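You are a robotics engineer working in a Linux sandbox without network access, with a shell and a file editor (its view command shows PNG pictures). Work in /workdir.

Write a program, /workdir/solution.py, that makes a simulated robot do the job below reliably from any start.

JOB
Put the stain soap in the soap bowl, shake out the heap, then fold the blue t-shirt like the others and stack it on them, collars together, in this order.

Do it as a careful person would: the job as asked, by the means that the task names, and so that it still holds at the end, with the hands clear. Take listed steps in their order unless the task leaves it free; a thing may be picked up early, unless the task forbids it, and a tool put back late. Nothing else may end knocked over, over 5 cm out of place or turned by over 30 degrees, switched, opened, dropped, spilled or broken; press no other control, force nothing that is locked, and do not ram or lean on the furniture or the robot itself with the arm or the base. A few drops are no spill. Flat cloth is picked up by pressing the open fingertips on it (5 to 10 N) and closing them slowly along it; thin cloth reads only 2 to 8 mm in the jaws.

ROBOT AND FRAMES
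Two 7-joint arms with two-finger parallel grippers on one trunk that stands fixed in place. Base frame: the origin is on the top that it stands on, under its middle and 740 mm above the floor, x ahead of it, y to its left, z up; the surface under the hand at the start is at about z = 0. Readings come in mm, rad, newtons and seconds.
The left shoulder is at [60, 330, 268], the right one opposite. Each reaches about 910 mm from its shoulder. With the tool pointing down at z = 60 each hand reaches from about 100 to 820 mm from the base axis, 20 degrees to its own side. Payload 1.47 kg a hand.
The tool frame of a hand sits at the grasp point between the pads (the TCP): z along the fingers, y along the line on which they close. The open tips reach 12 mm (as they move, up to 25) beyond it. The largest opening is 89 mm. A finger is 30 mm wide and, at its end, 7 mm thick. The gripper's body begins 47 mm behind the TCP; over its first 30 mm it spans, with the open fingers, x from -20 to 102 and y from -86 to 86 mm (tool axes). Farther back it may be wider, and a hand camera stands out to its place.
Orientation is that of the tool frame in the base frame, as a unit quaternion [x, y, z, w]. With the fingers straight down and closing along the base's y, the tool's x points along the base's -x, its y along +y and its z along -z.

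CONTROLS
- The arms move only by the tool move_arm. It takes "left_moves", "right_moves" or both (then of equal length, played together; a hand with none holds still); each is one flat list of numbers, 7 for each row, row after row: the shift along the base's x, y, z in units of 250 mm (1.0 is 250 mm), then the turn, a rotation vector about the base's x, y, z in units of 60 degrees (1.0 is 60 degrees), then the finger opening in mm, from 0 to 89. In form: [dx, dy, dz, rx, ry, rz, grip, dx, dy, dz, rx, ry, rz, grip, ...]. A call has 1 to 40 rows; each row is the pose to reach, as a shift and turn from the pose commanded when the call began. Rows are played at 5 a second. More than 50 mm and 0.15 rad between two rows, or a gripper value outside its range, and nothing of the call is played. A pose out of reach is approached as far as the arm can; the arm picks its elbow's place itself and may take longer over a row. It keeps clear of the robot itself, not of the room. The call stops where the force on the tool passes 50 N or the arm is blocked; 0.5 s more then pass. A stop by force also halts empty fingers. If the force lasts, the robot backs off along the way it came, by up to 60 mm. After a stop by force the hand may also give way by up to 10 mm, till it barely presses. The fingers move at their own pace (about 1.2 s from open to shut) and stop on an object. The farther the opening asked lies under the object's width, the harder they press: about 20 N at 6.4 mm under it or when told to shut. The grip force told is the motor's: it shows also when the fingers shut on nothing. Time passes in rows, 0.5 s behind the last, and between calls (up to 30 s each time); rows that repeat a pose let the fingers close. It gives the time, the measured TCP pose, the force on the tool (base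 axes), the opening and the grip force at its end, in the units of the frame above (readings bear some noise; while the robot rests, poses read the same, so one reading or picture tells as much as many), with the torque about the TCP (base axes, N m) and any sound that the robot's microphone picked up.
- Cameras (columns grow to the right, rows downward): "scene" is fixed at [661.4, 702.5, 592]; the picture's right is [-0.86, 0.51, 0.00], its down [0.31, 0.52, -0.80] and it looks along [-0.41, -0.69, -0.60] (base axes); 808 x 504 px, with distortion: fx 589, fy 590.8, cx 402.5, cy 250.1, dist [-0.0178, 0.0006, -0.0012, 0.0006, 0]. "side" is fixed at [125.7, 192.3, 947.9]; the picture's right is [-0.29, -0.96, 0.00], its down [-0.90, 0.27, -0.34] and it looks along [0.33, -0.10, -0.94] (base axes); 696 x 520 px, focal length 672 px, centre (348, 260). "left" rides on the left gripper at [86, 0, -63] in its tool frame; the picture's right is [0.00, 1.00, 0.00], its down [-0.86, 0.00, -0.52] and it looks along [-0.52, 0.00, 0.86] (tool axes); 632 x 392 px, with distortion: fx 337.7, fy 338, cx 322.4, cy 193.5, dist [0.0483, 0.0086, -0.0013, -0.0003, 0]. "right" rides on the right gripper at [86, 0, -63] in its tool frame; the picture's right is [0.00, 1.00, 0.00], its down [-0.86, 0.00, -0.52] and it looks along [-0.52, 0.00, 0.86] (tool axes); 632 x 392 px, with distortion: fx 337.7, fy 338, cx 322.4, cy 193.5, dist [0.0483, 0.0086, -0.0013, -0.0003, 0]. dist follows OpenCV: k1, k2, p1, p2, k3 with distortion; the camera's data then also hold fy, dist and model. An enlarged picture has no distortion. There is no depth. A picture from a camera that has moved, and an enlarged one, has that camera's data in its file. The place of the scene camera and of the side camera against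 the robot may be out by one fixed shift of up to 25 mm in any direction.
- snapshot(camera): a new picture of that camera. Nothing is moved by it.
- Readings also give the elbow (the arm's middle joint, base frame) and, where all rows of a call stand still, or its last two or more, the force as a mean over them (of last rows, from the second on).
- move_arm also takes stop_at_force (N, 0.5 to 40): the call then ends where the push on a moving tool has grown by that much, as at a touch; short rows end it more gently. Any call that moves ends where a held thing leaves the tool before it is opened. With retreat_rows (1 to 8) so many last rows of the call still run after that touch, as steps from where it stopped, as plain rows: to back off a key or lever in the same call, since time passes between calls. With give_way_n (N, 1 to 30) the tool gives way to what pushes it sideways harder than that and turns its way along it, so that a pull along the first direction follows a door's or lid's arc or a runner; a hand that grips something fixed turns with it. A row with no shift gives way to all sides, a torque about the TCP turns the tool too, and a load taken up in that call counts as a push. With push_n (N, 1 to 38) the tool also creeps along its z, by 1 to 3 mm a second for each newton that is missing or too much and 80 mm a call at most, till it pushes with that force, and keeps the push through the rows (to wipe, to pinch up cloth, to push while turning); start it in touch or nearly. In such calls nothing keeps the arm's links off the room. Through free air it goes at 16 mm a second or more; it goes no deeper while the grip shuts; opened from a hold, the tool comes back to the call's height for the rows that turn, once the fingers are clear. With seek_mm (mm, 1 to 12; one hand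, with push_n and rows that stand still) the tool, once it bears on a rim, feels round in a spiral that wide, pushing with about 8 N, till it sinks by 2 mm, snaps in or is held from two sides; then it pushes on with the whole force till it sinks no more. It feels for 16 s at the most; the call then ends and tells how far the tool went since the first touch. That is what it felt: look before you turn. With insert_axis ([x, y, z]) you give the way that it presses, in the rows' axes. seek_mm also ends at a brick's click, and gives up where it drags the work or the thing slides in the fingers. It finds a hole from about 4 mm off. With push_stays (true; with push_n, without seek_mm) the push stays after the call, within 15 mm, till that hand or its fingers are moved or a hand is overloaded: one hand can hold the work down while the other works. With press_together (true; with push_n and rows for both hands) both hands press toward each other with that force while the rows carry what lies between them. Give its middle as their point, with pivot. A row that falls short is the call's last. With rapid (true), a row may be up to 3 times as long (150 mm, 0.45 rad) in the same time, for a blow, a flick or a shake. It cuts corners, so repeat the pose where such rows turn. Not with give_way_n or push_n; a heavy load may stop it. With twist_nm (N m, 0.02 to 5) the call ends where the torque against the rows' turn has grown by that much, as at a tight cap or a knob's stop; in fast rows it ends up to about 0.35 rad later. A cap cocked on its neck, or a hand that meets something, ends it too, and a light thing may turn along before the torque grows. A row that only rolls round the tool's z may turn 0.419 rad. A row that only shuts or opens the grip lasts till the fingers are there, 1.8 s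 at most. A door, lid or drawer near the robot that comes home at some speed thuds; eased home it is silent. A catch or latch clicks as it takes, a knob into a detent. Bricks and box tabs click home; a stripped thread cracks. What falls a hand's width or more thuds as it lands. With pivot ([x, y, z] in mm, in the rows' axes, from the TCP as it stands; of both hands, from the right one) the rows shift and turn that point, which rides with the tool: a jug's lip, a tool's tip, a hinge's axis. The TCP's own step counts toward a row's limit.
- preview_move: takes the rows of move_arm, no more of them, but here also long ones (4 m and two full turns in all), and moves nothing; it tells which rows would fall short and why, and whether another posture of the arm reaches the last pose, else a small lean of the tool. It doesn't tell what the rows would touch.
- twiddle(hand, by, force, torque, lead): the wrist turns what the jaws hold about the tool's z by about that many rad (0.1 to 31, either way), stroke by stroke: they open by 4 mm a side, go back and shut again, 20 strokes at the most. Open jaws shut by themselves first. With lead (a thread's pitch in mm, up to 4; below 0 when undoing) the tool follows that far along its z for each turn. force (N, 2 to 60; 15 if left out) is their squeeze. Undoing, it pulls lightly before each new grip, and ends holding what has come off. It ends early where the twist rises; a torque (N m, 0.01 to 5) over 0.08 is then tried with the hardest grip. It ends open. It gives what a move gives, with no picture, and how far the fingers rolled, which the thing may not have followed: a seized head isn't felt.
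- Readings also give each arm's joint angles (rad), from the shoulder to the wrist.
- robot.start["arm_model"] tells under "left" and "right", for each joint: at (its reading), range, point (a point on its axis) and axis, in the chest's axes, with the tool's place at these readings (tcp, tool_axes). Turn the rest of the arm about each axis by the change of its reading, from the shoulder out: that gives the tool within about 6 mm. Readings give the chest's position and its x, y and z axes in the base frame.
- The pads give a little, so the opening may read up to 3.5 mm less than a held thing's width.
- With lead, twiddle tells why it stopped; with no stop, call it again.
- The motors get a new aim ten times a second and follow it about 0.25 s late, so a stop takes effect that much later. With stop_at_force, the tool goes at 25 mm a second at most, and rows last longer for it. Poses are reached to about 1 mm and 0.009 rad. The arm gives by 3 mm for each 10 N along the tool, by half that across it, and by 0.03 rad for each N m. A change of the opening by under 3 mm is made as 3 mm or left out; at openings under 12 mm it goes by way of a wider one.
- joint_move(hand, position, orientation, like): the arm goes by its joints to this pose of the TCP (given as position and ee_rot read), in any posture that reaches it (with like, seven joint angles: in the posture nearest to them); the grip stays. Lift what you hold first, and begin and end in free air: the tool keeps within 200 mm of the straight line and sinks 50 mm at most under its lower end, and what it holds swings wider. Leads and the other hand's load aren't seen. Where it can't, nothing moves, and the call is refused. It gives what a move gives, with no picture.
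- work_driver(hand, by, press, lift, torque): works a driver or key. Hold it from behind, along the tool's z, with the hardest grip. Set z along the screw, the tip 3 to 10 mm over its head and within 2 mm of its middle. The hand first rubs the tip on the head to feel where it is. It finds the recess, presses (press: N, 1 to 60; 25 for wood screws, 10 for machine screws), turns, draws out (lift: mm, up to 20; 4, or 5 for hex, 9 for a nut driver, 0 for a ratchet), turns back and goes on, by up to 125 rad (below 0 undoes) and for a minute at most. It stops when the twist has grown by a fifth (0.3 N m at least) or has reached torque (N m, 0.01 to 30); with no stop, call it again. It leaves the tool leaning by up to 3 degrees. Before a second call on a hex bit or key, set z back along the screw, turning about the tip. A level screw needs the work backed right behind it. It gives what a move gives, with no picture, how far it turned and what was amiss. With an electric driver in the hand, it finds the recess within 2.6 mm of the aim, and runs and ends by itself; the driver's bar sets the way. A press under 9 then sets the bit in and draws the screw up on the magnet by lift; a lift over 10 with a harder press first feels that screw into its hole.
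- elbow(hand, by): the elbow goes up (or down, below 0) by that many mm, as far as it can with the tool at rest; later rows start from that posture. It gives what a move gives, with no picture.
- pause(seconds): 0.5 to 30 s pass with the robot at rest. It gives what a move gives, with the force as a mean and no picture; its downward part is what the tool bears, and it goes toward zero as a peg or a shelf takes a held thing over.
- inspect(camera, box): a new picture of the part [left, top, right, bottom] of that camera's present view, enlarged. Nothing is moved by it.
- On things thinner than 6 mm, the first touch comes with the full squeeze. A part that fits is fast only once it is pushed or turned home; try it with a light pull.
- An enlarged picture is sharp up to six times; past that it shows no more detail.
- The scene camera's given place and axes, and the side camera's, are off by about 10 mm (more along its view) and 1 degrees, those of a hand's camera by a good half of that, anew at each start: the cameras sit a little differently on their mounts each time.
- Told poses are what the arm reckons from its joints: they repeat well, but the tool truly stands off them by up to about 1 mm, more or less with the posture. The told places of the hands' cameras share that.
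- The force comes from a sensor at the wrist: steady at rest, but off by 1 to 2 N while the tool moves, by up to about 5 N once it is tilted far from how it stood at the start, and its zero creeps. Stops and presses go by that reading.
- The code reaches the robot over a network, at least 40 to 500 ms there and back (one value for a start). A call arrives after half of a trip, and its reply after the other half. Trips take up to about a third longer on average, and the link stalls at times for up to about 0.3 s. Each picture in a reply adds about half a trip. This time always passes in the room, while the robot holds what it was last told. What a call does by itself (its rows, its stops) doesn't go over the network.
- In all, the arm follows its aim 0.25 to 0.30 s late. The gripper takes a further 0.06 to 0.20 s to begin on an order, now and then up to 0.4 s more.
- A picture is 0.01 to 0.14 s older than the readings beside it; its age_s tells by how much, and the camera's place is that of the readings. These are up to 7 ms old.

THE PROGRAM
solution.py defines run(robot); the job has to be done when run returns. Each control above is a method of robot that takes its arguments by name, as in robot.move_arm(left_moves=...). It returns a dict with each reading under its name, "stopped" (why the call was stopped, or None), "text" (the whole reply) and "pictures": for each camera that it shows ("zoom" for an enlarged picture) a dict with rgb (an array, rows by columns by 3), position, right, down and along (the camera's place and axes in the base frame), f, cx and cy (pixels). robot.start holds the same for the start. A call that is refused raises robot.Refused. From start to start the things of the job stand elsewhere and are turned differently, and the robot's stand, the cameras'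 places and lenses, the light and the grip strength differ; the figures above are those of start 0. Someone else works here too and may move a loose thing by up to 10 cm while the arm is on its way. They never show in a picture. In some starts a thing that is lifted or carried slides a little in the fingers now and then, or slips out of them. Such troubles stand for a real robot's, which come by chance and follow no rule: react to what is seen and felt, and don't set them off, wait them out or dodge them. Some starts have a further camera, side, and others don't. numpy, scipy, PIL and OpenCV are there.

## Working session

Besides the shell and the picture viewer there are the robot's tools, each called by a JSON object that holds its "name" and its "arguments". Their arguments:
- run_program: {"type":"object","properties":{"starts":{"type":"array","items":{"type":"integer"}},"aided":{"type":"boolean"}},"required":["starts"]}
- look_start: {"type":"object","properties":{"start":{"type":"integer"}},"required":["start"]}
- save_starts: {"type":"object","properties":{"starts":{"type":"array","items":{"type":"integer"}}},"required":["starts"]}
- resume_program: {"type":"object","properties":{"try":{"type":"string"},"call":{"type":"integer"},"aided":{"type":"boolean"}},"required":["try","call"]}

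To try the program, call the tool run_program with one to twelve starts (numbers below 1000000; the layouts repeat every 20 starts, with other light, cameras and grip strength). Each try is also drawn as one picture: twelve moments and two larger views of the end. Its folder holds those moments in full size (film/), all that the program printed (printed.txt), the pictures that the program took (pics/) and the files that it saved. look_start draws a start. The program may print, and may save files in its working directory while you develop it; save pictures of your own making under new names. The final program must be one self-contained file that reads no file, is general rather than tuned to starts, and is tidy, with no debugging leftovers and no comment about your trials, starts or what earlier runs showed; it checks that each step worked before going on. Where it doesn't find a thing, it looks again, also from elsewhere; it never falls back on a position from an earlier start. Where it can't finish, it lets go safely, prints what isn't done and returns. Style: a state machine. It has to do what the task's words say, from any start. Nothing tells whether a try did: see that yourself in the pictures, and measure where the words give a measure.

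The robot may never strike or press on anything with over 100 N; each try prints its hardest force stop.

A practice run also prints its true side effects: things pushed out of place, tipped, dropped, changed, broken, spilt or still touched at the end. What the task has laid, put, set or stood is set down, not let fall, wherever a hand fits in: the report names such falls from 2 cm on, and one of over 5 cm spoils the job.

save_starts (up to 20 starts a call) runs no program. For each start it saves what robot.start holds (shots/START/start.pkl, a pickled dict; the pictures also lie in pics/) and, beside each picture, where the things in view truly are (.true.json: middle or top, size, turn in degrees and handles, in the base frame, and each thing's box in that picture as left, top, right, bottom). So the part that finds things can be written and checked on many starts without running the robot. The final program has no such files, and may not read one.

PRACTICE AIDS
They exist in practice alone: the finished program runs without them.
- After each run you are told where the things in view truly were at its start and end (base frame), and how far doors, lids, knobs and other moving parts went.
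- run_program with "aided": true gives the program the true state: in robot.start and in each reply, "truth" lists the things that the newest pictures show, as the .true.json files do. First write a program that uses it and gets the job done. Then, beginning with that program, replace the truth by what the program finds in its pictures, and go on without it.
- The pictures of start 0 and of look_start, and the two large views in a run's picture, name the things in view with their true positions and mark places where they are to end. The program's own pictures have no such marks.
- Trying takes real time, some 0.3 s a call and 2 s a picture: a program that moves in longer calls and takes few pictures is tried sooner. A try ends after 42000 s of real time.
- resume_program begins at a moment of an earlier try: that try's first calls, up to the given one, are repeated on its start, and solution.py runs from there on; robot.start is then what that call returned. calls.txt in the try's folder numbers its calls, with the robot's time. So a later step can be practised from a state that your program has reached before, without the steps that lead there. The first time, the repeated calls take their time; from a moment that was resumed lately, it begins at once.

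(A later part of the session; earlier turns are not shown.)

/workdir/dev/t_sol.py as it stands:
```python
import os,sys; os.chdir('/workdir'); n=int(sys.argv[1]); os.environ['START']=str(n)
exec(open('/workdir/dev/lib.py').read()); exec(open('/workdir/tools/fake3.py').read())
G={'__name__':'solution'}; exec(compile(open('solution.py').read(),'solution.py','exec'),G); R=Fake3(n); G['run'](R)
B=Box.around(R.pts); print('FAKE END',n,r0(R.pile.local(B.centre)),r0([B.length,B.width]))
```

```bash
cd /workdir && cat src/d_hands.py
```

```text
LEANS = ((0, 0), (20, 2), (35, 6), (-15, 3))        # leans of the tool about the closing line, with their costs
FEASIBLE = 40.0                                     # a plan that costs more is not carried out
HOLD = 74.0                                         # the folded shirt is held this far to each side of its middle
PAT_DEPTH = 9.0                                     # a pat presses the shirt down to this thickness
ANY_CLOTH, ALL_LAYERS = .8, 5.5                     # the least opening of jaws that hold cloth, or the whole folded shirt


class Style:
    """How cloth is pinched and let go; lengths in mm."""

    def __init__(self, bite, thick=3.0, land=12.0, loss=0.0, loose=11.0, follow=45.0, rise=3.0, diagonal=False):
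        self.bite, self.diagonal = bite, diagonal   # the jaws' opening; whether they close across a corner
        self.thick, self.land = thick, land         # the cloth's height at the pinch; the fingertips' at the end
        self.loss, self.loose = loss, loose         # the length that the pinch gathers up; how far the jaws open to let go
        self.follow, self.rise = follow, rise       # how far the loosened fingers go on, and up

    def pinch(self, edge, out, side=None):
        """The point and closing heading for an edge facing `out`, by a corner on its `side` if there is one."""
        inset = self.bite / 2 - 7
        if side is None:
            return edge - inset * out, heading(out)
        return edge - inset * out - 17 * side, heading(out + self.diagonal * side)


HEAP = Style(45, thick=15, land=14, follow=0)
SHOULDER = Style(45, thick=15, land=14, follow=20)
FETCH = Style(45, thick=45, land=25, follow=0)
HEM_LAY = Style(45, land=12, follow=20)
FLAP_HEM = Style(45, land=12, loss=46)
FLAP_SLEEVE = Style(45, thick=5, land=20, loss=30)
HALF = Style(45, thick=10, land=24, loss=15, diagonal=True)
PACKET = Style(70, thick=18, land=PILE_HEIGHT + 27, loss=23, loose=26, follow=40, rise=30)


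def touching(xy, z, turn, opening=0.0):
    """The pose in which the lowest corner of a fingertip is at height z."""
    x, y, _ = abs(turn.as_matrix()[2])
    return at(xy, z + 13 * x + (opening / 2 + 5) * y), turn


def tilted(angle, side, tilt, roll, twist):
    """Jaws that close along a heading, the camera on one side, tilted ahead, rolled to the left and twisted."""
    return tool(angle + 90 * side + twist, np.hypot(tilt, roll), angle + heading((tilt, roll)))


def backed(pose, by):
    """The pose drawn back along the fingers."""
    return pose[0] - by * pose[1].apply([0, 0, 1]), pose[1]


def leaving(xy, way, turn, style):
    """The last poses of a path: down, on along `way` while the cloth slides out, and up."""
    end = xy + style.follow * way
    return [touching(xy, style.land, turn, 16), touching(end, style.land + style.rise, turn, 16), (at(end, style.land + 110), turn)]


class Hands:
    """Plans and carries out the ways of handling the shirt."""

    def __init__(self, rig):
        self.rig = rig

    def clear_of(self, pinch):
        """The pinch, moved away from the bowl and the pile as far as the fingers need."""
        point, closing = pinch
        for outside, _ in self.rig.obstacles:
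            away = outside(point + np.eye(2)) - outside(point)
            point = point + np.clip(CLEAR - outside(point), 0, 60) * away
        return point, closing

    def take(self, plan, least=ANY_CLOTH):
        """Presses the open fingertips on the cloth and shuts them; gives the plan as it is then followed."""
        rig = self.rig
        plan = rig.begin(plan, max(o.style.bite for o in plan.options.values()))
        rig.move({h: [(o.path[1][0] + [0, 0, o.style.thick + 4], o.path[1][1])] for h, o in plan.options.items()})
        wait = 4 + int(max(o.style.thick for o in plan.options.values()) / 4)
        rig.play({h: [(rig.pose[h], rig.grip[h])] * wait + [(rig.pose[h], 0)] for h in plan.hands}, push_n=7)
        if any(rig.pose[h][0][2] - o.path[1][0][2] > max(o.style.thick, 17) for h, o in plan.options.items()):
            raise Trouble('the fingers did not get down')
        if min(rig.opening(hand) for hand in plan.hands) < least:
            rig.play({h: [(rig.pose[h], o.style.bite)] for h, o in plan.options.items()})
            raise Trouble('too little cloth in the jaws')
        return plan

    def check_hold(self, plan):
        if min(self.rig.opening(hand) for hand in plan.hands) < ANY_CLOTH:
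            raise Trouble('the cloth has slipped out of the jaws')

    def release(self, plan, ends):
        """Loosens the jaws at the first of three poses, lets the cloth slide out up to the second and rises."""
        rows = {}
        for hand, (first, second, third) in ends.items():
            loose = max(self.rig.opening(hand), 5) + plan.options[hand].style.loose
            rows[hand] = ([(first, loose), (between(first, second, .5), loose), (second, loose), (second, loose + 14)]
                          + [(between(second, third, k / 3), loose + 14) for k in (1, 2, 3)])
        self.rig.play(rows)

    def carry_out(self, plan, pause=None, least=ANY_CLOTH):
        """Pinches, follows the paths, with a stop before the pose `pause` for the cloth to hang still, and lets go."""
        plan = self.take(plan, least)
        for first, last in ((2, pause), (pause, -2)) if pause else ((2, -2),):
            self.rig.move(plan.part(first, last), step=35)
            self.check_hold(plan)
        self.release(plan, plan.part(-3))

    def lay_path(self, hand, way, spot, span, style):
        """Picks up a point, hangs the shirt out and draws it down over the table toward the spot."""
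        point, camera, lean, turn, pitch, last_lean, far, scale = way
        over = lambda along, z: at(spot.point(along * scale, SIDE[hand] * span / 2), z * scale)
        bearing = heading(over(350, 0)[:2] - self.rig.arms[hand].base)
        toward = bearing - np.clip(wrap(bearing - spot.angle), -20, 20)
        first, high, last = tool(camera, lean), tool(camera + turn, pitch, toward), tool(camera + turn, last_lean)
        return [(at(point, 170), first), touching(point, 0, first), (at(point, 170), first), (over(250, 610), high),
                (over(far, 540), high), (over(far - 40, 420), high), (over(250, 170), tool(camera + turn, 20, toward)),
                (over(80, 50), last)] + leaving(over(10, 0)[:2], -spot.axes[0], last, style)

    def plan_lay(self, pinches, spot, style, span=None, scale=1.0):
        """The pinches are the left hand's and the right one's; `span` is their distance along the cloth, if it is known,
        and `scale` the share of the shirt's length that hangs from them."""
        turn = wrap(spot.angle + 90 - heading(pinches[0][0] - pinches[1][0]))

        def options(hand, pinch, far):
            (point, closing), found = self.clear_of(pinch), []
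            for flip, (lean, cost), (last, more), pitch, extra in itertools.product(
                    (90, -90), LEANS, LEANS[::3], (40, 58), (0,) if span else (0, 45, -45)):
                way = point, closing + flip, lean, turn + extra, pitch, last, far, scale
                cost += more + abs(extra) / 20 + (540 - far) / 20 * bool(span) + max(abs(turn) - 100, 0) / 2
                found.append(Option(self.lay_path(hand, way, spot, span or 450, style), cost, way=way, style=style, span=span))
            return found

        return cheapest(self.rig.choose({hand: options(hand, pinch, far) for hand, pinch in zip(HANDS, pinches)})
                        for far in ((540, 460) if span else (480,)) if abs(turn) <= 140)

    def lay(self, plan, spot):
        """Lifts the shirt by two points, pulls it taut, shakes it and lays it down."""
        rig, plan = self.rig, self.take(plan)
        part = lambda width, first, last=None: {h: self.lay_path(h, o.way, spot, width, o.style)[first:last]
                                                for h, o in plan.options.items()}
        apart, span = lambda: norm(rig.pose['left'][0] - rig.pose['right'][0]), plan.options['left'].span
        rig.move(part(span or min(apart() + 70, 400), 2, 4), step=80)
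        self.check_hold(plan)
        if not span:
            rig.move(part(465, 3, 4), stop_at_force=2.5)
            span = apart() - 15
        swings = [at(along * spot.axes[0], z) for along, z in ((0, 0), (70, -40), (-50, -10), (70, -40), (-50, -10), (70, -40), (0, 0))]
        rig.play({h: [((pose[0] + swing, pose[1]), 0) for swing in swings] for h, (pose,) in part(span, 3, 4).items()}, rapid=True)
        self.check_hold(plan)
        rig.move(part(span, 4, 9), step=70)
        self.release(plan, part(span, 8))

    def plan_fetch(self, point, z, spot):
        """One hand lifts the shirt by a point at height z and draws it down over the spot."""
        def options(hand, _):
            found, base = [], self.rig.arms[hand].base
            for turn, (lean, cost) in itertools.product((0, 45, -45, 90, -90), LEANS):
                first = tool(heading(point - base) + turn, lean, heading(point - base))
                high, last = (tool(heading(spot.point(300, 0) - base), k) for k in (35, 10))
                path = [(at(point, z + 170), first), touching(point, z, first), (at(point, z + 200), first),
                        (at(point, 520), tool(heading(point - base) + turn, 40, heading(point - base))), (at(spot.point(300, 0), 520), high)]
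                found.append(Option(path + leaving(spot.point(140, 0), -spot.axes[0], last, FETCH), cost + abs(turn) / 45, style=FETCH))
            return found

        return self.rig.assign([point], options)

    def plan_fold(self, jobs):
        """Each job (pinch, landing point, style) takes cloth over a fold line in an arc."""
        def options(hand, job):
            (start, closing), end, style = job
            radius, way, found = norm(end - start) / 2, (end - start) / norm(end - start), []
            turn = -2 * wrap(closing - heading(way), 180) * style.diagonal
            for flip, (lean, cost), (last_lean, more) in itertools.product((90, -90), LEANS, LEANS):
                first, last = tool(closing + flip, lean), tool(closing + flip + turn, last_lean)
                arc = [(at(start + (end - start) * s, 8 + radius * k + style.land * s), between((start, first), (end, last), s)[1])
                       for s, k in ((.12, .4), (.35, .7), (.6, .66), (.85, .3))]
                path = [(at(start, 130), first), touching(start, 0, first)] + arc + leaving(end, way, last, style)
                found.append(Option(path, cost + more, style=style))
            return found

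        return self.rig.assign(jobs, options)

    @staticmethod
    def carrying_sides(pile):
        """The side of the packet that each hand takes."""
        return dict(zip(HANDS, (1, -1) if abs(wrap(pile.angle)) < 60 else (-1, 1)))

    def plan_packet_pinch(self, hem, pile):
        """The carry's first part alone, for a packet whose open end lies at this frame."""
        def options(side):
            point, found = hem.point(-5, side * HOLD), []
            for tilt, roll, twist in itertools.product((-4, 1, 6), (0, 7, -7), (0, 15, -15)):
                turn = tilted(hem.angle, side, tilt, roll, twist)
                found.append(Option([(at(point, 140), turn), touching(point, 0, turn)], (6 - tilt) ** 2 / 5 + abs(roll) / 7 + abs(twist) / 5))
            return found

        return self.rig.choose({hand: options(side) for hand, side in self.carrying_sides(pile).items()})

    def plan_carry(self, packet, edges, pile):
        """Hangs the packet from two points of its collar end and lays it on the pile, fold first.

        At the pinch, at the touch-down and at the end each tool has a tilt toward the fold, a roll and a twist.
        Where the pile's far edge is out of reach, the packet hangs askew and touches down with one corner."""
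        sides = self.carrying_sides(pile)
        toward = sides[max(HANDS, key=lambda hand: norm(pile.centre - self.rig.arms[hand].base))]
        wanted, spread = np.array([12, 0, 0, 25, 0, 0, 22, 0, 0]), np.array([5, 9, 9, 22, 25, 14, 18, 22, 12])

        def option(hand, x, skew):
            def turn(frame, *angles):
                return tilted(frame.angle, sides[hand], *angles)

            def hung(share, rise):
                ahead = unit(pile.angle + toward * skew * share)
                hanging = share * max((pile.point(packet.length / 2, k * packet.width / 2) - end) @ ahead for k in (1, -1))
                return at(end + hanging * ahead, PILE_HEIGHT + hanging + rise), turn(pile, *(share * x[3:6] + (1 - share) * x[6:]))

            start = PACKET.pinch(edges[sides[hand]], -packet.axes[0])[0]
            along, across = packet.local(start) + [PACKET.loss, 0]
            end, length, first = pile.point(along, across), packet.length / 2 - along, turn(packet, *x[:3])
            lifted, over = (at(start + length * packet.axes[0], length + 40), turn(packet, 20, *x[1:3])), hung(1, 45)
            middle = between(lifted, over, .5)
            path = [(at(start, 140), first), touching(start, 0, first), (at(start + 15 * packet.axes[0], 45), first), lifted,
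                    (middle[0] + [0, 0, 30], middle[1]), over, hung(1, 0), hung(.5, 12)]
            off = (x - wanted - [0, 0, 0, 0, 0, x[2], 0, 0, x[2]]) / spread
            cost = off @ off + min(x[0] - 2, 0) ** 2 / 3 + skew / 4
            return Option(path + leaving(end, -pile.axes[0], turn(pile, *x[6:]), PACKET), cost, x=x, style=PACKET, skew=skew)

        def guesses(hand):
            leans = []
            for along in (packet.length / 2, 60 - packet.length / 2):
                out = pile.point(along, HOLD * sides[hand]) - self.rig.arms[hand].base
                leans.append(np.clip((norm(out) - 665) / 3.2, 15, 70) * unit(heading(out) - pile.angle))
            return [np.r_[8, 0, twist, *(leans[0] + [more, 0]), twist, *(leans[1] + [more, 0]), twist]
                    for twist in (0, 20, -20) for more in (0, 15)]

        plans = []
        for skew in (0, 12, 24):
            if cheapest(plans).cost > 20 + skew / 2:
                plan = self.rig.choose({h: [option(h, x, skew) for x in guesses(h)] for h in HANDS})
                plans.append(self.rig.refine(plan, lambda hand, x: option(hand, x, skew), spread))
        return cheapest(plans)

    def plan_pats(self, packet):
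        """One open hand pats the shirt on the pile flat, along its sides and its fold, as far as the arm reaches."""
        marks = [(-72, 60), (-15, 60), (38, 60), (76, 60), (64, 0), (76, -60), (38, -60), (-15, -60), (-72, -60)]

        def options(hand, _):
            base, found = self.rig.arms[hand].base, []
            points = [p for p in (packet.point(*mark) for mark in marks) if norm(p - base) < 865] or [packet.centre]
            for flip, more in itertools.product((0, 180), (0, 12)):
                path = []
                for point in points:
                    bearing, lean = heading(point - base), np.clip((norm(point - base) - 665) / 3.2, 0, 58) + more
                    path += [touching(point, PILE_HEIGHT + z, tool(bearing + flip, lean, bearing)) for z in (62, PAT_DEPTH, 62)]
                found.append(Option([backed(path[0], 90)] + path + [backed(path[-1], 60)], 4 * (len(marks) - len(points)) + more / 6))
            return found

        return self.rig.assign([packet], options)

    def pat(self, plan):
        self.rig.move(self.rig.begin(plan, 50).part(1), step=20)
```

```bash
cd /workdir && cat src/dev_log.py; cat dev/pats.py dev/heights.py; tools/build.sh v020
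```

```text
# ---- development only
import os, time, traceback, json, pickle
START = int(os.getcwd().split('start')[-1].split('_')[0]) if '_start' in os.getcwd() else int(os.environ.get('START', 0))
LOG = open('log.txt', 'a') if '_start' in os.getcwd() else None
T0 = time.time(); EV = []; CAP = 6000
def log(*a): print(*a, file=LOG, flush=True)
def r0(v): return np.round(np.array(v, float)).astype(int).tolist()
def event(kind, **kw):
    EV.append(dict(kind=kind, **kw))
    if LOG: pickle.dump(EV, open('events.pkl', 'wb'))
def box(b): return b and [round(float(v), 1) for v in (*b.centre, b.angle, b.length, b.width)]
class Spy:
    def __init__(s, robot):
        s.r = robot; s.start = s.last = robot.start; s.Refused = robot.Refused; s.n = 0; s.truth = {}; s.note(robot.start); s.state = s.tag = ''
    def note(s, L):
        for t in L.get('truth') or []: s.truth[t['name']] = t
    def __getattr__(s, name):
        def call(**kw):
            t = time.time(); s.n += 1
            try: L = getattr(s.r, name)(**kw)
            except s.Refused as e: log(' ', s.n, name, 'REFUSED', e); raise
            if name == 'preview_move':
                log('  preview', L['text'][:300].replace('\n', ' ')); return L
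            s.note(L); head = '  %d %s t %.1f real %.0f' % (s.n, name, L.get('time_s', 0), time.time() - t)
            if name in ('snapshot', 'inspect'):
                b = [x for x in L.get('truth') or [] if 'blue' in x['name']]; cam = kw['camera']; p = L['pictures'][cam]
                if LOG:
                    cv2.imwrite('v%03d.png' % s.n, np.ascontiguousarray(p['rgb'][..., ::-1]))
                    log(head, cam, s.tag, {k: (b[0].get(k) if k in ('lies_open', 'top_z') else r0(b[0].get(k, 0))) for k in ('own_corners', 'neck', 'lies_open', 'top_z')} if b else '')
                event('pic', n=s.n, camera=cam, state=s.state, tag=s.tag, opening=s.last.get(cam + '_opening'), data={k: v for k, v in p.items() if k != 'rgb'}, truth=L.get('truth'))
            else:
                s.last = L; hs = [h for h in HANDS if h + '_moves' in kw or kw.get('hand') == h] or HANDS
                n = len(kw.get(hs[0] + '_moves', [])) // 7
                odd = [l for l in L['text'].split('\n') if any(w in l for w in ('reach', 'meet', 'short', 'sound', 'thud'))]
                if LOG: log(head, n or '', {k: v for k, v in kw.items() if k in ('push_n', 'stop_at_force', 'rapid')} or '', *['%s %s %s %s' % (h[0].upper(), r0(L[h + '_position']), L[h + '_opening'], L[h + '_force']) for h in hs], L['stopped'] or '', odd or '', '| q', *[np.round(L[h + '_joint angles'], 1).tolist() for h in hs])
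            return L
        return call
    def thing(s, name): return [t for k, t in s.truth.items() if name in k][0]
    def extra(s, tag, *cameras):
        s.tag = tag
        for c in cameras: s.snapshot(camera=c)
        s.tag = ''
def hook(obj, name, before=None, after=None):
    f = getattr(obj, name)
    def g(*a, **k):
        if before: before(*a, **k)
        r = f(*a, **k)
        if after: after(r, *a, **k)
        return r
    g.__name__ = name; setattr(obj, name, g)
STATES = 'survey put_soap check_soap size_up shake_out turn_round fetch lay_flat fold_side check_sides fold_half check_packet stack check_stack pat'.split()
def instrument(J, R):
    def enter(name):
        def f():
            R.state = name; log('STATE', name, 'n', R.n, 't', R.last.get('time_s'), 'real %.0f' % (time.time() - T0), time.strftime('%H:%M:%S'))
            if time.time() - T0 > CAP and name in ('shake_out', 'fetch', 'turn_round'): raise TimeoutError
        return f
    for name in STATES: hook(J, name, enter(name))
    def surveyed(r):
        e = J.eyes; event('calib', green=e.green, errors=e.errors, table=box(e.table), bowl=J.bowl, pile=box(J.pile), soap=box(J.soap))
        log('found bowl', J.bowl, 'soap', box(J.soap), 'pile', box(J.pile), 'table', box(e.table))
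    hook(J, 'survey', after=surveyed)
    hook(J, 'choose_spots', after=lambda r: (log('spot', box(J.spot), box(J.rough_spot)), event('spot', box=box(J.spot), rough=box(J.rough_spot))))
    hook(J, 'look', after=lambda c, *a, **k: event('look', n=R.n, state=R.state, frame=box(J.frame), z=a[0] if a else 4))
    hook(J, 'let_go', lambda: log('let_go'))
    def taking(plan, *a):
        if R.state == 'pat': return log('pat cost %.1f' % plan.cost, plan.hands, [len(o.path) // 3 for o in plan.options.values()])
        log('take cost %.1f' % plan.cost, {h: (r0(o.path[1][0]), r0(heading(o.path[1][1].apply([1, 0, 0]))), r0(np.degrees(np.arccos(min(1, -o.path[1][1].apply([0, 0, 1])[2])))), '->', r0(o.path[-3][0]), r0(getattr(o, 'x', [])), getattr(o, 'skew', '')) for h, o in plan.options.items()})
        event('take', n=R.n, state=R.state, paths={h: [(p[0], p[1].as_quat()) for p in o.path] for h, o in plan.options.items()}, styles=[vars(o.style).copy() for o in plan.options.values()], cost=plan.cost, pile=box(J.pile), shape=box(J.shape))
    hook(J.rig, 'begin', after=taking)
    hook(J, 'excess', after=lambda r, *a: (log('MEASURE', R.state, box(J.shape), 'out %.0f' % J.shape.outside(J.cloth.outline).max(), 'excess %.0f' % r, 'pile', box(J.pile), 'rel', r0(J.pile.local(J.shape.centre))), event('measure', n=R.n, state=R.state, shape=box(J.shape), pile=box(J.pile), excess=r)))
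    hook(J.hands, 'release', lambda plan, ends: event('release', n=R.n, ends={h: [(p[0], p[1].as_quat()) for p in path] for h, path in ends.items()}))
def run(robot):
    R = Spy(robot); J = Job(R); instrument(J, R); vary(J, R)
    try: J.run()
    except TimeoutError: log('CAP'); print('cap')
    except Exception: log(traceback.format_exc()); print('crash')
    log('END', R.last.get('time_s'), 'real %.0f' % (time.time() - T0))
exec(open('/workdir/dev/lib.py').read())
for T in batch(*map(int,sys.argv[1:])):
    row=[]; pile=B_([e for e in T.E if e['kind']=='measure'][-1]['pile'])
    for tag in sorted(('strip','packet','end','pat','stroke'),key=lambda t:(T.tagged(t) or [0])[-1]):
        if not T.tagged(tag): continue
        n=T.tagged(tag)[-2]; t=T.truth(n)
        if not t: continue
        s='%s top %.0f mid %.0f'%(tag,t['top_z'],t['centre'][2])
        if tag in('end','pat','stroke'):
            c=Cloth(T.view(n),T.table,58); b=square_up(c.patch,c.mask,pile.angle); s+=' %dx%d at %s out %.0f'%(b.length,b.width,r0(pile.local(b.centre)),b.outside(c.outline).max())
        row.append('%-20s'%s)
    print(T.name,' | '.join(row))
exec(open('/workdir/dev/lib.py').read())
def hmap(T,tag,frame,half,z0):
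    n=T.tagged(tag)[-2:]; A,B=[T.view(k) for k in n]; q=Patch(frame.centre,half,1.,frame.angle); zs=np.arange(z0-4,z0+60,1.5); S=[]
    g=[cv2.cvtColor(v.rgb,cv2.COLOR_RGB2GRAY).astype(np.float32) for v in (A,B)]; g=[cv2.GaussianBlur(x,(0,0),.8)-cv2.GaussianBlur(x,(0,0),5) for x in g]
    bl=lambda x: cv2.GaussianBlur(x,(0,0),6)
    for z in zs:
        a,b=A.onto(q,z,g[0]),B.onto(q,z,g[1]); S.append(bl(a*b)/np.sqrt(bl(a*a)*bl(b*b)+1e-3))
    S=np.array(S); S=np.array([cv2.GaussianBlur(s,(0,0),2) for s in S]); H=zs[S.argmax(0)]-z0
    im=show(q,A.onto(q,z0+20,A.rgb)); col=cv2.applyColorMap(np.clip(H*255/50,0,255).astype(np.uint8),cv2.COLORMAP_JET)[...,::-1]
    blue=ndimage.binary_fill_holes(q.morph(A.colours(q,z0+20)['blue']|A.colours(q,z0+20)['white'],cv2.MORPH_CLOSE,4)); col[~blue]=0
    return im,show(q,col),H,blue
if __name__=='__main__':
    I=[]
    for T in batch(int(sys.argv[1]))[int(sys.argv[2]):int(sys.argv[3])]:
        pile=B_([e for e in T.E if e['kind']=='measure'][-1]['pile'])
        for tag in sys.argv[4:]:
            if not T.tagged(tag): continue
            im,col,H,m=hmap(T,tag,pile,(135,125),41); I.append(np.vstack([label(im,T.name+' '+tag),label(col,'top %.0f'%((T.truth(T.tagged(tag)[-2]) or {}).get('top_z',41)-41))]))
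    sheet(I,8,'/workdir/view/a.png')
1593 ../solution.py
```

```bash
cd /workdir && mkdir -p src_020 && cp src/*.py src_020/ && timeout 300 python dev/t_sol.py 3 2>&1 | tail -8
```

```text
STATE check_stack n 159 t 363.6 real 36 08:13:04
MEASURE check_stack [511.5, -513.9, 7.1, 242.9, 203.7] out 5 excess -10 pile [520.3, -512.6, 7.0, 232.6, 207.7] rel [-9, 0]
STATE pat n 167 t 374.4 real 37 08:13:05
  preview every row is in reach
pat cost 24.8 ['right'] [9]
let_go
END 409.2 real 38
FAKE END 3 [-11, 0] [249, 206]
```

{"name": "run_program", "arguments": {"starts": [342,352,362,372,343,341,345,347,348,350,355,356], "aided": true}}

```text
start 342: the program ran to its end; ended at 457 s after 184 calls; force stops 0; side effects: none; picture: runs/020_start342/film.png
truly, at the start (base frame, mm): stain soap middle [559.0, 149.0, 13.0], turned -105.0 degrees; bowl top [119.0, -149.0, 5.0], turned -53.0 degrees; blue painting t-shirt middle [422.0, 212.0, 35.0], its own corners (two of the hem, then the upper outer ends) [[412.0, 292.0, 2.0], [443.0, 221.0, 1.0], [327.0, 179.0, 1.0], [483.0, 285.0, 3.0]], the middle of its top edge [386.0, 112.0, 2.0], 17% lying open
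truly, at the end (base frame, mm): stain soap middle [126.0, -144.0, 18.0], turned 29.0 degrees; bowl top [119.0, -149.0, 5.0], turned -53.0 degrees; blue painting t-shirt middle [800.0, 236.0, 54.0], its own corners (two of the hem, then the upper outer ends) [[821.0, 111.0, 59.0], [756.0, 99.0, 57.0], [783.0, 266.0, 54.0], [869.0, 304.0, 51.0]], the middle of its top edge [775.0, 130.0, 60.0], 27% lying open

start 352: the program ran to its end; ended at 467 s after 165 calls; force stops 0; side effects: none; picture: runs/020_start352/film.png
truly, at the start (base frame, mm): stain soap middle [586.0, 172.0, 13.0], turned -96.0 degrees; bowl top [125.0, -153.0, 5.0], turned -119.0 degrees; blue painting t-shirt middle [410.0, 200.0, 35.0], its own corners (two of the hem, then the upper outer ends) [[419.0, 280.0, 2.0], [433.0, 202.0, 1.0], [310.0, 190.0, 1.0], [486.0, 255.0, 3.0]], the middle of its top edge [351.0, 111.0, 2.0], 17% lying open
truly, at the end (base frame, mm): stain soap middle [128.0, -152.0, 18.0], turned -6.0 degrees; bowl top [125.0, -153.0, 5.0], turned -119.0 degrees; blue painting t-shirt middle [836.0, 193.0, 54.0], its own corners (two of the hem, then the upper outer ends) [[907.0, 73.0, 58.0], [795.0, 60.0, 54.0], [826.0, 211.0, 46.0], [871.0, 244.0, 56.0]], the middle of its top edge [847.0, 87.0, 59.0], 28% lying open
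Not done: the blue shirt is not neatly on the pile

start 362: the program ran to its end; ended at 458 s after 184 calls; force stops 0; side effects: none; picture: runs/020_start362/film.png
truly, at the start (base frame, mm): stain soap middle [559.0, 149.0, 13.0], turned -105.0 degrees; bowl top [119.0, -149.0, 5.0], turned -53.0 degrees; blue painting t-shirt middle [422.0, 212.0, 35.0], its own corners (two of the hem, then the upper outer ends) [[412.0, 292.0, 2.0], [443.0, 221.0, 1.0], [327.0, 179.0, 1.0], [483.0, 284.0, 3.0]], the middle of its top edge [386.0, 112.0, 2.0], 17% lying open; soap bowl middle [119.0, -149.0, 18.0], turned -53.0 degrees
truly, at the end (base frame, mm): stain soap middle [126.0, -147.0, 18.0], turned 30.0 degrees; bowl top [119.0, -149.0, 5.0], turned -53.0 degrees; blue painting t-shirt middle [800.0, 229.0, 54.0], its own corners (two of the hem, then the upper outer ends) [[835.0, 109.0, 51.0], [771.0, 97.0, 50.0], [833.0, 210.0, 62.0], [847.0, 270.0, 52.0]], the middle of its top edge [800.0, 126.0, 58.0], 26% lying open

start 372: the program ran to its end; ended at 374 s after 158 calls; force stops 0; side effects: none; picture: runs/020_start372/film.png
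truly, at the start (base frame, mm): stain soap middle [586.0, 172.0, 13.0], turned -96.0 degrees; bowl top [125.0, -153.0, 5.0], turned -119.0 degrees; blue painting t-shirt middle [410.0, 200.0, 35.0], its own corners (two of the hem, then the upper outer ends) [[419.0, 280.0, 2.0], [433.0, 202.0, 1.0], [310.0, 190.0, 1.0], [486.0, 255.0, 3.0]], the middle of its top edge [351.0, 111.0, 2.0], 17% lying open
truly, at the end (base frame, mm): stain soap middle [131.0, -153.0, 18.0], turned -7.0 degrees; bowl top [125.0, -153.0, 5.0], turned -119.0 degrees; blue painting t-shirt middle [854.0, 127.0, 66.0], its own corners (two of the hem, then the upper outer ends) [[778.0, 166.0, 85.0], [888.0, 30.0, 2.0], [824.0, 167.0, 51.0], [917.0, 114.0, 52.0]], the middle of its top edge [774.0, 68.0, 60.0], 17% lying open
Not done: the blue shirt is not neatly on the pile

start 343: the program ran to its end; ended at 379 s after 164 calls; force stops 0; side effects: none; picture: runs/020_start343/film.png
truly, at the start (base frame, mm): stain soap middle [445.0, -253.0, 13.0], turned -134.0 degrees; bowl top [241.0, 172.0, 5.0], turned 150.0 degrees; blue painting t-shirt middle [516.0, -133.0, 35.0], its own corners (two of the hem, then the upper outer ends) [[597.0, -136.0, 2.0], [521.0, -155.0, 1.0], [499.0, -34.0, 1.0], [578.0, -205.0, 3.0]], the middle of its top edge [423.0, -81.0, 2.0], 17% lying open; soap bowl middle [241.0, 172.0, 18.0], turned 150.0 degrees; folded red t-shirt middle [520.0, -513.0, 31.0], turned 97.0 degrees; folded yellow t-shirt middle [510.0, -514.0, 10.0], turned 96.0 degrees
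truly, at the end (base frame, mm): stain soap middle [244.0, 174.0, 18.0], turned -135.0 degrees; bowl top [241.0, 172.0, 5.0], turned 150.0 degrees; blue painting t-shirt middle [534.0, -497.0, 54.0], its own corners (two of the hem, then the upper outer ends) [[415.0, -573.0, 44.0], [415.0, -487.0, 55.0], [564.0, -461.0, 46.0], [577.0, -500.0, 50.0]], the middle of its top edge [416.0, -510.0, 47.0], 27% lying open; small canvas middle [380.0, 570.0, 129.0], turned -3.0 degrees; folded red t-shirt middle [520.0, -513.0, 31.0], turned 97.0 degrees

start 341: the program ran to its end; ended at 525 s after 215 calls; force stops 0; side effects: none; picture: runs/020_start341/film.png
truly, at the start (base frame, mm): stain soap middle [472.0, 70.0, 13.0], turned -159.0 degrees; bowl top [180.0, 511.0, 5.0], turned 169.0 degrees; blue painting t-shirt middle [523.0, 277.0, 35.0], its own corners (two of the hem, then the upper outer ends) [[601.0, 297.0, 2.0], [534.0, 257.0, 1.0], [478.0, 367.0, 1.0], [602.0, 226.0, 3.0]], the middle of its top edge [419.0, 300.0, 2.0], 17% lying open; soap bowl middle [180.0, 511.0, 18.0], turned 169.0 degrees; folded red t-shirt middle [523.0, -167.0, 31.0], turned 88.0 degrees; folded yellow t-shirt middle [517.0, -161.0, 10.0], turned 87.0 degrees
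truly, at the end (base frame, mm): stain soap middle [179.0, 512.0, 18.0], turned 67.0 degrees; bowl top [180.0, 511.0, 5.0], turned 169.0 degrees; blue painting t-shirt middle [534.0, -173.0, 54.0], its own corners (two of the hem, then the upper outer ends) [[413.0, -206.0, 43.0], [425.0, -125.0, 46.0], [561.0, -124.0, 56.0], [564.0, -176.0, 46.0]], the middle of its top edge [413.0, -186.0, 55.0], 27% lying open; soap bowl middle [180.0, 511.0, 18.0], turned 169.0 degrees
Trouble in stack: too little cloth in the jaws

start 345: the program ran to its end; ended at 442 s after 179 calls; force stops 0; side effects: none; picture: runs/020_start345/film.png
truly, at the start (base frame, mm): stain soap middle [449.0, -253.0, 13.0], turned 117.0 degrees; bowl top [249.0, 212.0, 5.0], turned -178.0 degrees; blue painting t-shirt middle [508.0, -43.0, 35.0], its own corners (two of the hem, then the upper outer ends) [[586.0, -60.0, 2.0], [509.0, -66.0, 1.0], [507.0, 57.0, 1.0], [555.0, -125.0, 3.0]], the middle of its top edge [425.0, 24.0, 2.0], 17% lying open; soap bowl middle [249.0, 212.0, 18.0], turned -178.0 degrees; folded red t-shirt middle [491.0, -531.0, 31.0], turned 114.0 degrees; folded yellow t-shirt middle [483.0, -530.0, 10.0], turned 112.0 degrees
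truly, at the end (base frame, mm): stain soap middle [252.0, 212.0, 18.0], turned 159.0 degrees; bowl top [249.0, 212.0, 5.0], turned -178.0 degrees; blue painting t-shirt middle [498.0, -529.0, 53.0], its own corners (two of the hem, then the upper outer ends) [[393.0, -600.0, 61.0], [373.0, -532.0, 50.0], [493.0, -510.0, 54.0], [541.0, -545.0, 49.0]], the middle of its top edge [388.0, -576.0, 54.0], 29% lying open; small canvas middle [380.0, 570.0, 129.0], turned -3.0 degrees; folded red t-shirt middle [491.0, -531.0, 31.0], turned 114.0 degrees; soap bowl middle [249.0, 212.0, 18.0], turned -178.0 degrees; folded yellow t-shirt middle [483.0, -530.0, 10.0], turned 112.0 degrees
Trouble in carrying the soap: stopped in row 4 (right hand): the held thing left the tool; the commanded pose is now the measured one

start 347: the program ran to its end; ended at 378 s after 164 calls; force stops 0; side effects: none; picture: runs/020_start347/film.png
truly, at the start (base frame, mm): stain soap middle [443.0, -216.0, 13.0], turned 117.0 degrees; bowl top [218.0, 321.0, 5.0], turned -169.0 degrees; blue painting t-shirt middle [453.0, -10.0, 35.0], its own corners (two of the hem, then the upper outer ends) [[531.0, -29.0, 2.0], [453.0, -33.0, 1.0], [454.0, 90.0, 1.0], [499.0, -92.0, 3.0]], the middle of its top edge [371.0, 59.0, 2.0], 17% lying open; folded red t-shirt middle [429.0, -473.0, 31.0], turned 111.0 degrees; folded yellow t-shirt middle [420.0, -474.0, 10.0], turned 109.0 degrees; soap bowl middle [218.0, 321.0, 18.0], turned -169.0 degrees
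truly, at the end (base frame, mm): stain soap middle [217.0, 322.0, 18.0], turned 28.0 degrees; bowl top [218.0, 321.0, 5.0], turned -169.0 degrees; blue painting t-shirt middle [433.0, -470.0, 53.0], its own corners (two of the hem, then the upper outer ends) [[327.0, -523.0, 55.0], [309.0, -480.0, 50.0], [428.0, -399.0, 51.0], [491.0, -489.0, 50.0]], the middle of its top edge [323.0, -517.0, 56.0], 28% lying open; small canvas middle [330.0, 620.0, 129.0], turned -3.0 degrees; folded red t-shirt middle [429.0, -473.0, 31.0], turned 111.0 degrees; soap bowl middle [218.0, 321.0, 18.0], turned -169.0 degrees; folded yellow t-shirt middle [420.0, -474.0, 10.0], turned 109.0 degrees

start 348: the program ran to its end; ended at 447 s after 177 calls; force stops 0; side effects: none; picture: runs/020_start348/film.png
truly, at the start (base frame, mm): stain soap middle [459.0, -254.0, 13.0], turned -157.0 degrees; bowl top [259.0, 236.0, 5.0], turned 166.0 degrees; blue painting t-shirt middle [543.0, -20.0, 35.0], its own corners (two of the hem, then the upper outer ends) [[619.0, -50.0, 2.0], [541.0, -43.0, 1.0], [559.0, 79.0, 1.0], [578.0, -108.0, 3.0]], the middle of its top edge [472.0, 59.0, 2.0], 17% lying open; soap bowl middle [259.0, 236.0, 18.0], turned 166.0 degrees; folded red t-shirt middle [479.0, -518.0, 31.0], turned 78.0 degrees; folded yellow t-shirt middle [474.0, -506.0, 10.0], turned 76.0 degrees; small canvas middle [380.0, 570.0, 129.0], turned -3.0 degrees
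truly, at the end (base frame, mm): stain soap middle [261.0, 234.0, 18.0], turned 156.0 degrees; bowl top [259.0, 236.0, 5.0], turned 166.0 degrees; blue painting t-shirt middle [487.0, -513.0, 53.0], its own corners (two of the hem, then the upper outer ends) [[363.0, -507.0, 64.0], [367.0, -455.0, 50.0], [500.0, -493.0, 46.0], [533.0, -567.0, 50.0]], the middle of its top edge [375.0, -498.0, 62.0], 28% lying open; small canvas middle [380.0, 570.0, 129.0], turned -3.0 degrees; folded red t-shirt middle [479.0, -518.0, 31.0], turned 78.0 degrees; soap bowl middle [259.0, 236.0, 18.0], turned 166.0 degrees; folded yellow t-shirt middle [474.0, -506.0, 10.0], turned 76.0 degrees

start 350: the program ran to its end; ended at 385 s after 163 calls; force stops 0; side effects: none; picture: runs/020_start350/film.png
truly, at the start (base frame, mm): stain soap middle [500.0, -140.0, 13.0], turned 157.0 degrees; bowl top [217.0, 288.0, 5.0], turned -156.0 degrees; blue painting t-shirt middle [549.0, 61.0, 35.0], its own corners (two of the hem, then the upper outer ends) [[628.0, 41.0, 2.0], [549.0, 38.0, 1.0], [553.0, 162.0, 1.0], [594.0, -22.0, 3.0]], the middle of its top edge [469.0, 131.0, 2.0], 17% lying open; folded red t-shirt middle [486.0, -386.0, 31.0], turned 98.0 degrees; folded yellow t-shirt middle [476.0, -389.0, 10.0], turned 96.0 degrees; soap bowl middle [217.0, 288.0, 18.0], turned -156.0 degrees
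truly, at the end (base frame, mm): stain soap middle [219.0, 288.0, 18.0], turned 23.0 degrees; bowl top [217.0, 288.0, 5.0], turned -156.0 degrees; blue painting t-shirt middle [495.0, -383.0, 53.0], its own corners (two of the hem, then the upper outer ends) [[374.0, -474.0, 49.0], [369.0, -374.0, 52.0], [513.0, -343.0, 51.0], [537.0, -397.0, 46.0]], the middle of its top edge [380.0, -381.0, 59.0], 28% lying open; small canvas middle [380.0, 670.0, 129.0], turned -3.0 degrees; folded red t-shirt middle [486.0, -386.0, 31.0], turned 98.0 degrees; soap bowl middle [217.0, 288.0, 18.0], turned -156.0 degrees; folded yellow t-shirt middle [476.0, -389.0, 10.0], turned 96.0 degrees

start 355: the program ran to its end; ended at 567 s after 218 calls; force stops 0; side effects: none; picture: runs/020_start355/film.png
truly, at the start (base frame, mm): stain soap middle [501.0, -285.0, 13.0], turned -142.0 degrees; bowl top [159.0, 183.0, 5.0], turned 176.0 degrees; blue painting t-shirt middle [523.0, -45.0, 35.0], its own corners (two of the hem, then the upper outer ends) [[602.0, -30.0, 2.0], [533.0, -66.0, 1.0], [483.0, 46.0, 1.0], [599.0, -101.0, 3.0]], the middle of its top edge [421.0, -17.0, 2.0], 17% lying open; soap bowl middle [159.0, 183.0, 18.0], turned 176.0 degrees
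truly, at the end (base frame, mm): stain soap middle [164.0, 179.0, 18.0], turned 128.0 degrees; bowl top [159.0, 183.0, 5.0], turned 176.0 degrees; blue painting t-shirt middle [517.0, -473.0, 53.0], its own corners (two of the hem, then the upper outer ends) [[404.0, -523.0, 43.0], [371.0, -440.0, 40.0], [549.0, -468.0, 51.0], [537.0, -523.0, 51.0]], the middle of its top edge [421.0, -526.0, 73.0], 28% lying open; small canvas middle [380.0, 570.0, 129.0], turned -3.0 degrees; folded red t-shirt middle [509.0, -480.0, 31.0], turned 106.0 degrees; folded yellow t-shirt middle [500.0, -484.0, 10.0], turned 104.0 degrees
Trouble in stack: too little cloth in the jaws

start 356: the program ran to its end; ended at 399 s after 174 calls; force stops 0; side effects: none; picture: runs/020_start356/film.png
truly, at the start (base frame, mm): stain soap middle [450.0, 75.0, 13.0], turned -128.0 degrees; bowl top [236.0, 541.0, 5.0], turned -158.0 degrees; blue painting t-shirt middle [570.0, 269.0, 35.0], its own corners (two of the hem, then the upper outer ends) [[650.0, 278.0, 2.0], [578.0, 248.0, 1.0], [538.0, 364.0, 1.0], [642.0, 207.0, 3.0]], the middle of its top edge [470.0, 306.0, 2.0], 17% lying open; soap bowl middle [236.0, 541.0, 18.0], turned -158.0 degrees; folded red t-shirt middle [509.0, -200.0, 31.0], turned 70.0 degrees; folded yellow t-shirt middle [504.0, -193.0, 10.0], turned 69.0 degrees; small canvas middle [380.0, 870.0, 129.0], turned -3.0 degrees
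truly, at the end (base frame, mm): stain soap middle [239.0, 544.0, 18.0], turned -124.0 degrees; bowl top [236.0, 541.0, 5.0], turned -158.0 degrees; blue painting t-shirt middle [518.0, -197.0, 53.0], its own corners (two of the hem, then the upper outer ends) [[391.0, -179.0, 53.0], [416.0, -129.0, 55.0], [528.0, -200.0, 46.0], [526.0, -303.0, 51.0]], the middle of its top edge [409.0, -156.0, 53.0], 28% lying open; soap bowl middle [236.0, 541.0, 18.0], turned -158.0 degrees
```

```bash
cd /workdir && for s in 352 372; do echo == $s; grep -E "STATE|MEASURE|take cost|spot|found|pat cost|Trouble|CAP|END|preview" runs/020_start$s/log.txt | cut -c1-330; cat runs/020_start$s/printed.txt; done
```

```text
== 352
STATE survey n 0 t 0.0 real 0 08:15:19
found bowl [ 125.92603302 -153.14349365] soap [588.7, 173.7, 84.3, 68.7, 44.0] pile [834.4, 187.9, 98.3, 227.3, 205.3] table [476.0, 0.0, 180.0, 1180.0, 780.0]
STATE put_soap n 22 t 37.3 real 167 08:18:06
STATE check_soap n 37 t 70.3 real 325 08:20:44
spot [420.0, -210.0, 90.0, 0.0, 345.0] [280.0, -70.0, 10.0, 0.0, 345.0]
STATE size_up n 40 t 75.8 real 390 08:21:48
STATE shake_out n 43 t 102.5 real 494 08:23:32
  preview every row is in reach
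take cost 7.6 {'left': ([485, 299, 4], -125, 20, '->', [251, 153, 14], [], ''), 'right': ([301, 194, 0], -5, 0, '->', [329, -290, 14], [], '')}
STATE size_up n 55 t 143.5 real 2605 08:58:44
STATE lay_flat n 62 t 157.9 real 2672 08:59:50
STATE turn_round n 62 t 157.9 real 2672 08:59:51
  preview every row is in reach
take cost 12.2 {'left': ([288, 102, 0], 108, 0, '->', [560, 173, 14], [], ''), 'right': ([352, -171, 0], 108, 0, '->', [280, 173, 14], [], '')}
STATE size_up n 73 t 207.7 real 3798 09:18:36
STATE lay_flat n 78 t 218.3 real 3836 09:19:15
  preview every row is in reach
take cost 10.4 {'left': ([290, -90, 0], 4, 0, '->', [267, -200, 12], [], ''), 'right': ([594, -71, 0], 4, 0, '->', [573, -200, 12], [], '')}
STATE size_up n 89 t 255.2 real 4704 09:33:42
STATE fold_side n 94 t 264.9 real 4739 09:34:18
  preview every row is in reach
take cost 5.6 {'right': ([255, -200, 3], 89, 15, '->', [334, -201, 12], [], ''), 'left': ([204, 99, 0], -91, 0, '->', [407, 97, 20], [], '')}
STATE check_sides n 103 t 288.1 real 5136 09:40:55
STATE fold_side n 108 t 298.1 real 5169 09:41:28
  preview every row is in reach
take cost 0.0 {'right': ([562, -203, 0], 89, 0, '->', [497, -202, 12], [], ''), 'left': ([616, 151, 0], 89, 0, '->', [411, 153, 20], [], '')}
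STATE check_sides n 117 t 323.5 real 5664 09:49:43
MEASURE check_sides [410.3, 7.2, 88.4, 471.8, 197.1] out 10 excess -12 pile [834.4, 187.9, 98.3, 227.3, 205.3] rel [-118, 446]
STATE fold_half n 122 t 334.4 real 5703 09:50:22
  preview every row is in reach
take cost 28.7 {'left': ([355, 214, 4], 43, 20, '->', [344, -174, 28], [], ''), 'right': ([472, 230, 3], -47, 15, '->', [461, -197, 27], [], '')}
STATE check_packet n 131 t 362.7 real 6259 09:59:38
MEASURE check_packet [405.7, -112.1, 89.9, 236.3, 216.1] out 14 excess -1 pile [833.9, 186.8, 99.0, 227.6, 206.1] rel [-228, 470]
STATE stack n 141 t 385.1 real 6329 10:00:47
  preview every row is in reach
take cost 80.1 {'left': ([479, -214, 1], -1, 4, '->', [919, 121, 84], [2, 4, -1, -22, -26, -6, -46, -44, 1], 24), 'right': ([331, -198, 1], 170, 8, '->', [771, 113, 80], [8, -2, -10, 14, -44, -12, 34, -24, -10], 24)}
STATE check_stack n 151 t 422.3 real 7142 10:14:21
MEASURE check_stack [837.4, 185.8, 99.5, 232.0, 221.0] out 17 excess 2 pile [833.9, 186.8, 99.0, 227.6, 206.1] rel [-2, -3]
STATE pat n 156 t 435.3 real 7179 10:14:58
  preview every row is in reach
pat cost 44.2 ['left'] [8]
STATE check_stack n 161 t 459.9 real 7437 10:19:15
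MEASURE check_stack [836.4, 186.5, 98.9, 230.1, 223.3] out 18 excess 3 pile [833.9, 186.8, 99.0, 227.6, 206.1] rel [-1, -2]
STATE fetch n 164 t 464.0 real 7450 10:19:28
END 467.3 real 7458
Not done: the blue shirt is not neatly on the pile
== 372
STATE survey n 0 t 0.0 real 0 08:16:06
found bowl [ 126.46370697 -152.6330719 ] soap [589.4, 174.1, 83.3, 68.5, 42.9] pile [834.0, 187.4, 98.6, 226.3, 204.7] table [476.0, 0.0, 180.0, 1180.0, 780.0]
STATE put_soap n 22 t 26.7 real 117 08:18:03
STATE check_soap n 37 t 53.7 real 244 08:20:09
spot [420.0, -210.0, 90.0, 0.0, 345.0] [280.0, -70.0, 10.0, 0.0, 345.0]
STATE size_up n 40 t 58.6 real 284 08:20:49
STATE shake_out n 43 t 82.9 real 367 08:22:12
  preview every row is in reach
take cost 7.7 {'left': ([485, 299, 4], -125, 20, '->', [251, 153, 14], [], ''), 'right': ([301, 195, 0], -5, 0, '->', [329, -290, 14], [], '')}
STATE size_up n 55 t 119.3 real 2275 08:54:00
STATE lay_flat n 62 t 130.8 real 2315 08:54:41
STATE turn_round n 62 t 130.8 real 2316 08:54:41
  preview every row is in reach
take cost 14.2 {'left': ([288, 100, 0], 109, 0, '->', [570, 123, 14], [], ''), 'right': ([357, -173, 0], 109, 0, '->', [290, 123, 14], [], '')}
STATE size_up n 73 t 176.2 real 3541 09:15:07
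STATE lay_flat n 80 t 187.0 real 3576 09:15:42
  preview every row is in reach
take cost 13.4 {'left': ([291, -153, 4], 4, 20, '->', [265, -200, 12], [], ''), 'right': ([601, -131, 0], 4, 0, '->', [575, -200, 12], [], '')}
STATE size_up n 91 t 219.0 real 4284 09:27:30
STATE fold_side n 96 t 228.7 real 4309 09:27:55
  preview every row is in reach
take cost 6.7 {'right': ([256, -211, 3], 92, 15, '->', [341, -209, 12], [], ''), 'left': ([206, 167, 3], -88, 15, '->', [387, 171, 20], [], '')}
STATE check_sides n 105 t 248.8 real 4670 09:33:55
STATE fold_side n 110 t 257.0 real 4697 09:34:22
  preview every row is in reach
take cost 0.0 {'right': ([563, -203, 0], 92, 0, '->', [486, -205, 12], [], ''), 'left': ([590, 171, 0], 92, 0, '->', [415, 166, 20], [], '')}
STATE check_sides n 119 t 277.9 real 5042 09:40:08
MEASURE check_sides [403.8, 7.5, 90.1, 477.0, 177.9] out 10 excess -12 pile [834.0, 187.4, 98.6, 226.3, 204.7] rel [-114, 452]
STATE fold_half n 124 t 287.4 real 5070 09:40:35
  preview every row is in reach
take cost 22.1 {'left': ([333, 225, 4], 45, 20, '->', [334, -186, 28], [], ''), 'right': ([456, 225, 3], -45, 15, '->', [456, -186, 27], [], '')}
STATE check_packet n 133 t 311.1 real 5666 09:50:31
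MEASURE check_packet [404.5, -110.9, 89.9, 235.0, 202.0] out 11 excess -4 pile [834.2, 186.0, 98.8, 227.1, 204.9] rel [-228, 470]
STATE stack n 142 t 327.1 real 5721 09:51:26
  preview every row is in reach
take cost 73.5 {'left': ([478, -205, 1], 2, 3, '->', [918, 127, 83], [2, 2, 2, 15, -37, 16, -36, -43, 5], 12), 'right': ([330, -196, 3], 166, 12, '->', [771, 113, 83], [5, -11, -13, 38, -64, -26, 45, -39, -19], 12)}
STATE check_stack n 152 t 361.7 real 6730 10:08:15
MEASURE check_stack [857.4, 124.7, 86.0, 144.9, 192.1] out 31 excess 71 pile [834.2, 186.0, 98.8, 227.1, 204.9] rel [-64, -14]
STATE fetch n 157 t 371.9 real 6852 10:10:17
END 374.1 real 6858
Not done: the blue shirt is not neatly on the pile
```

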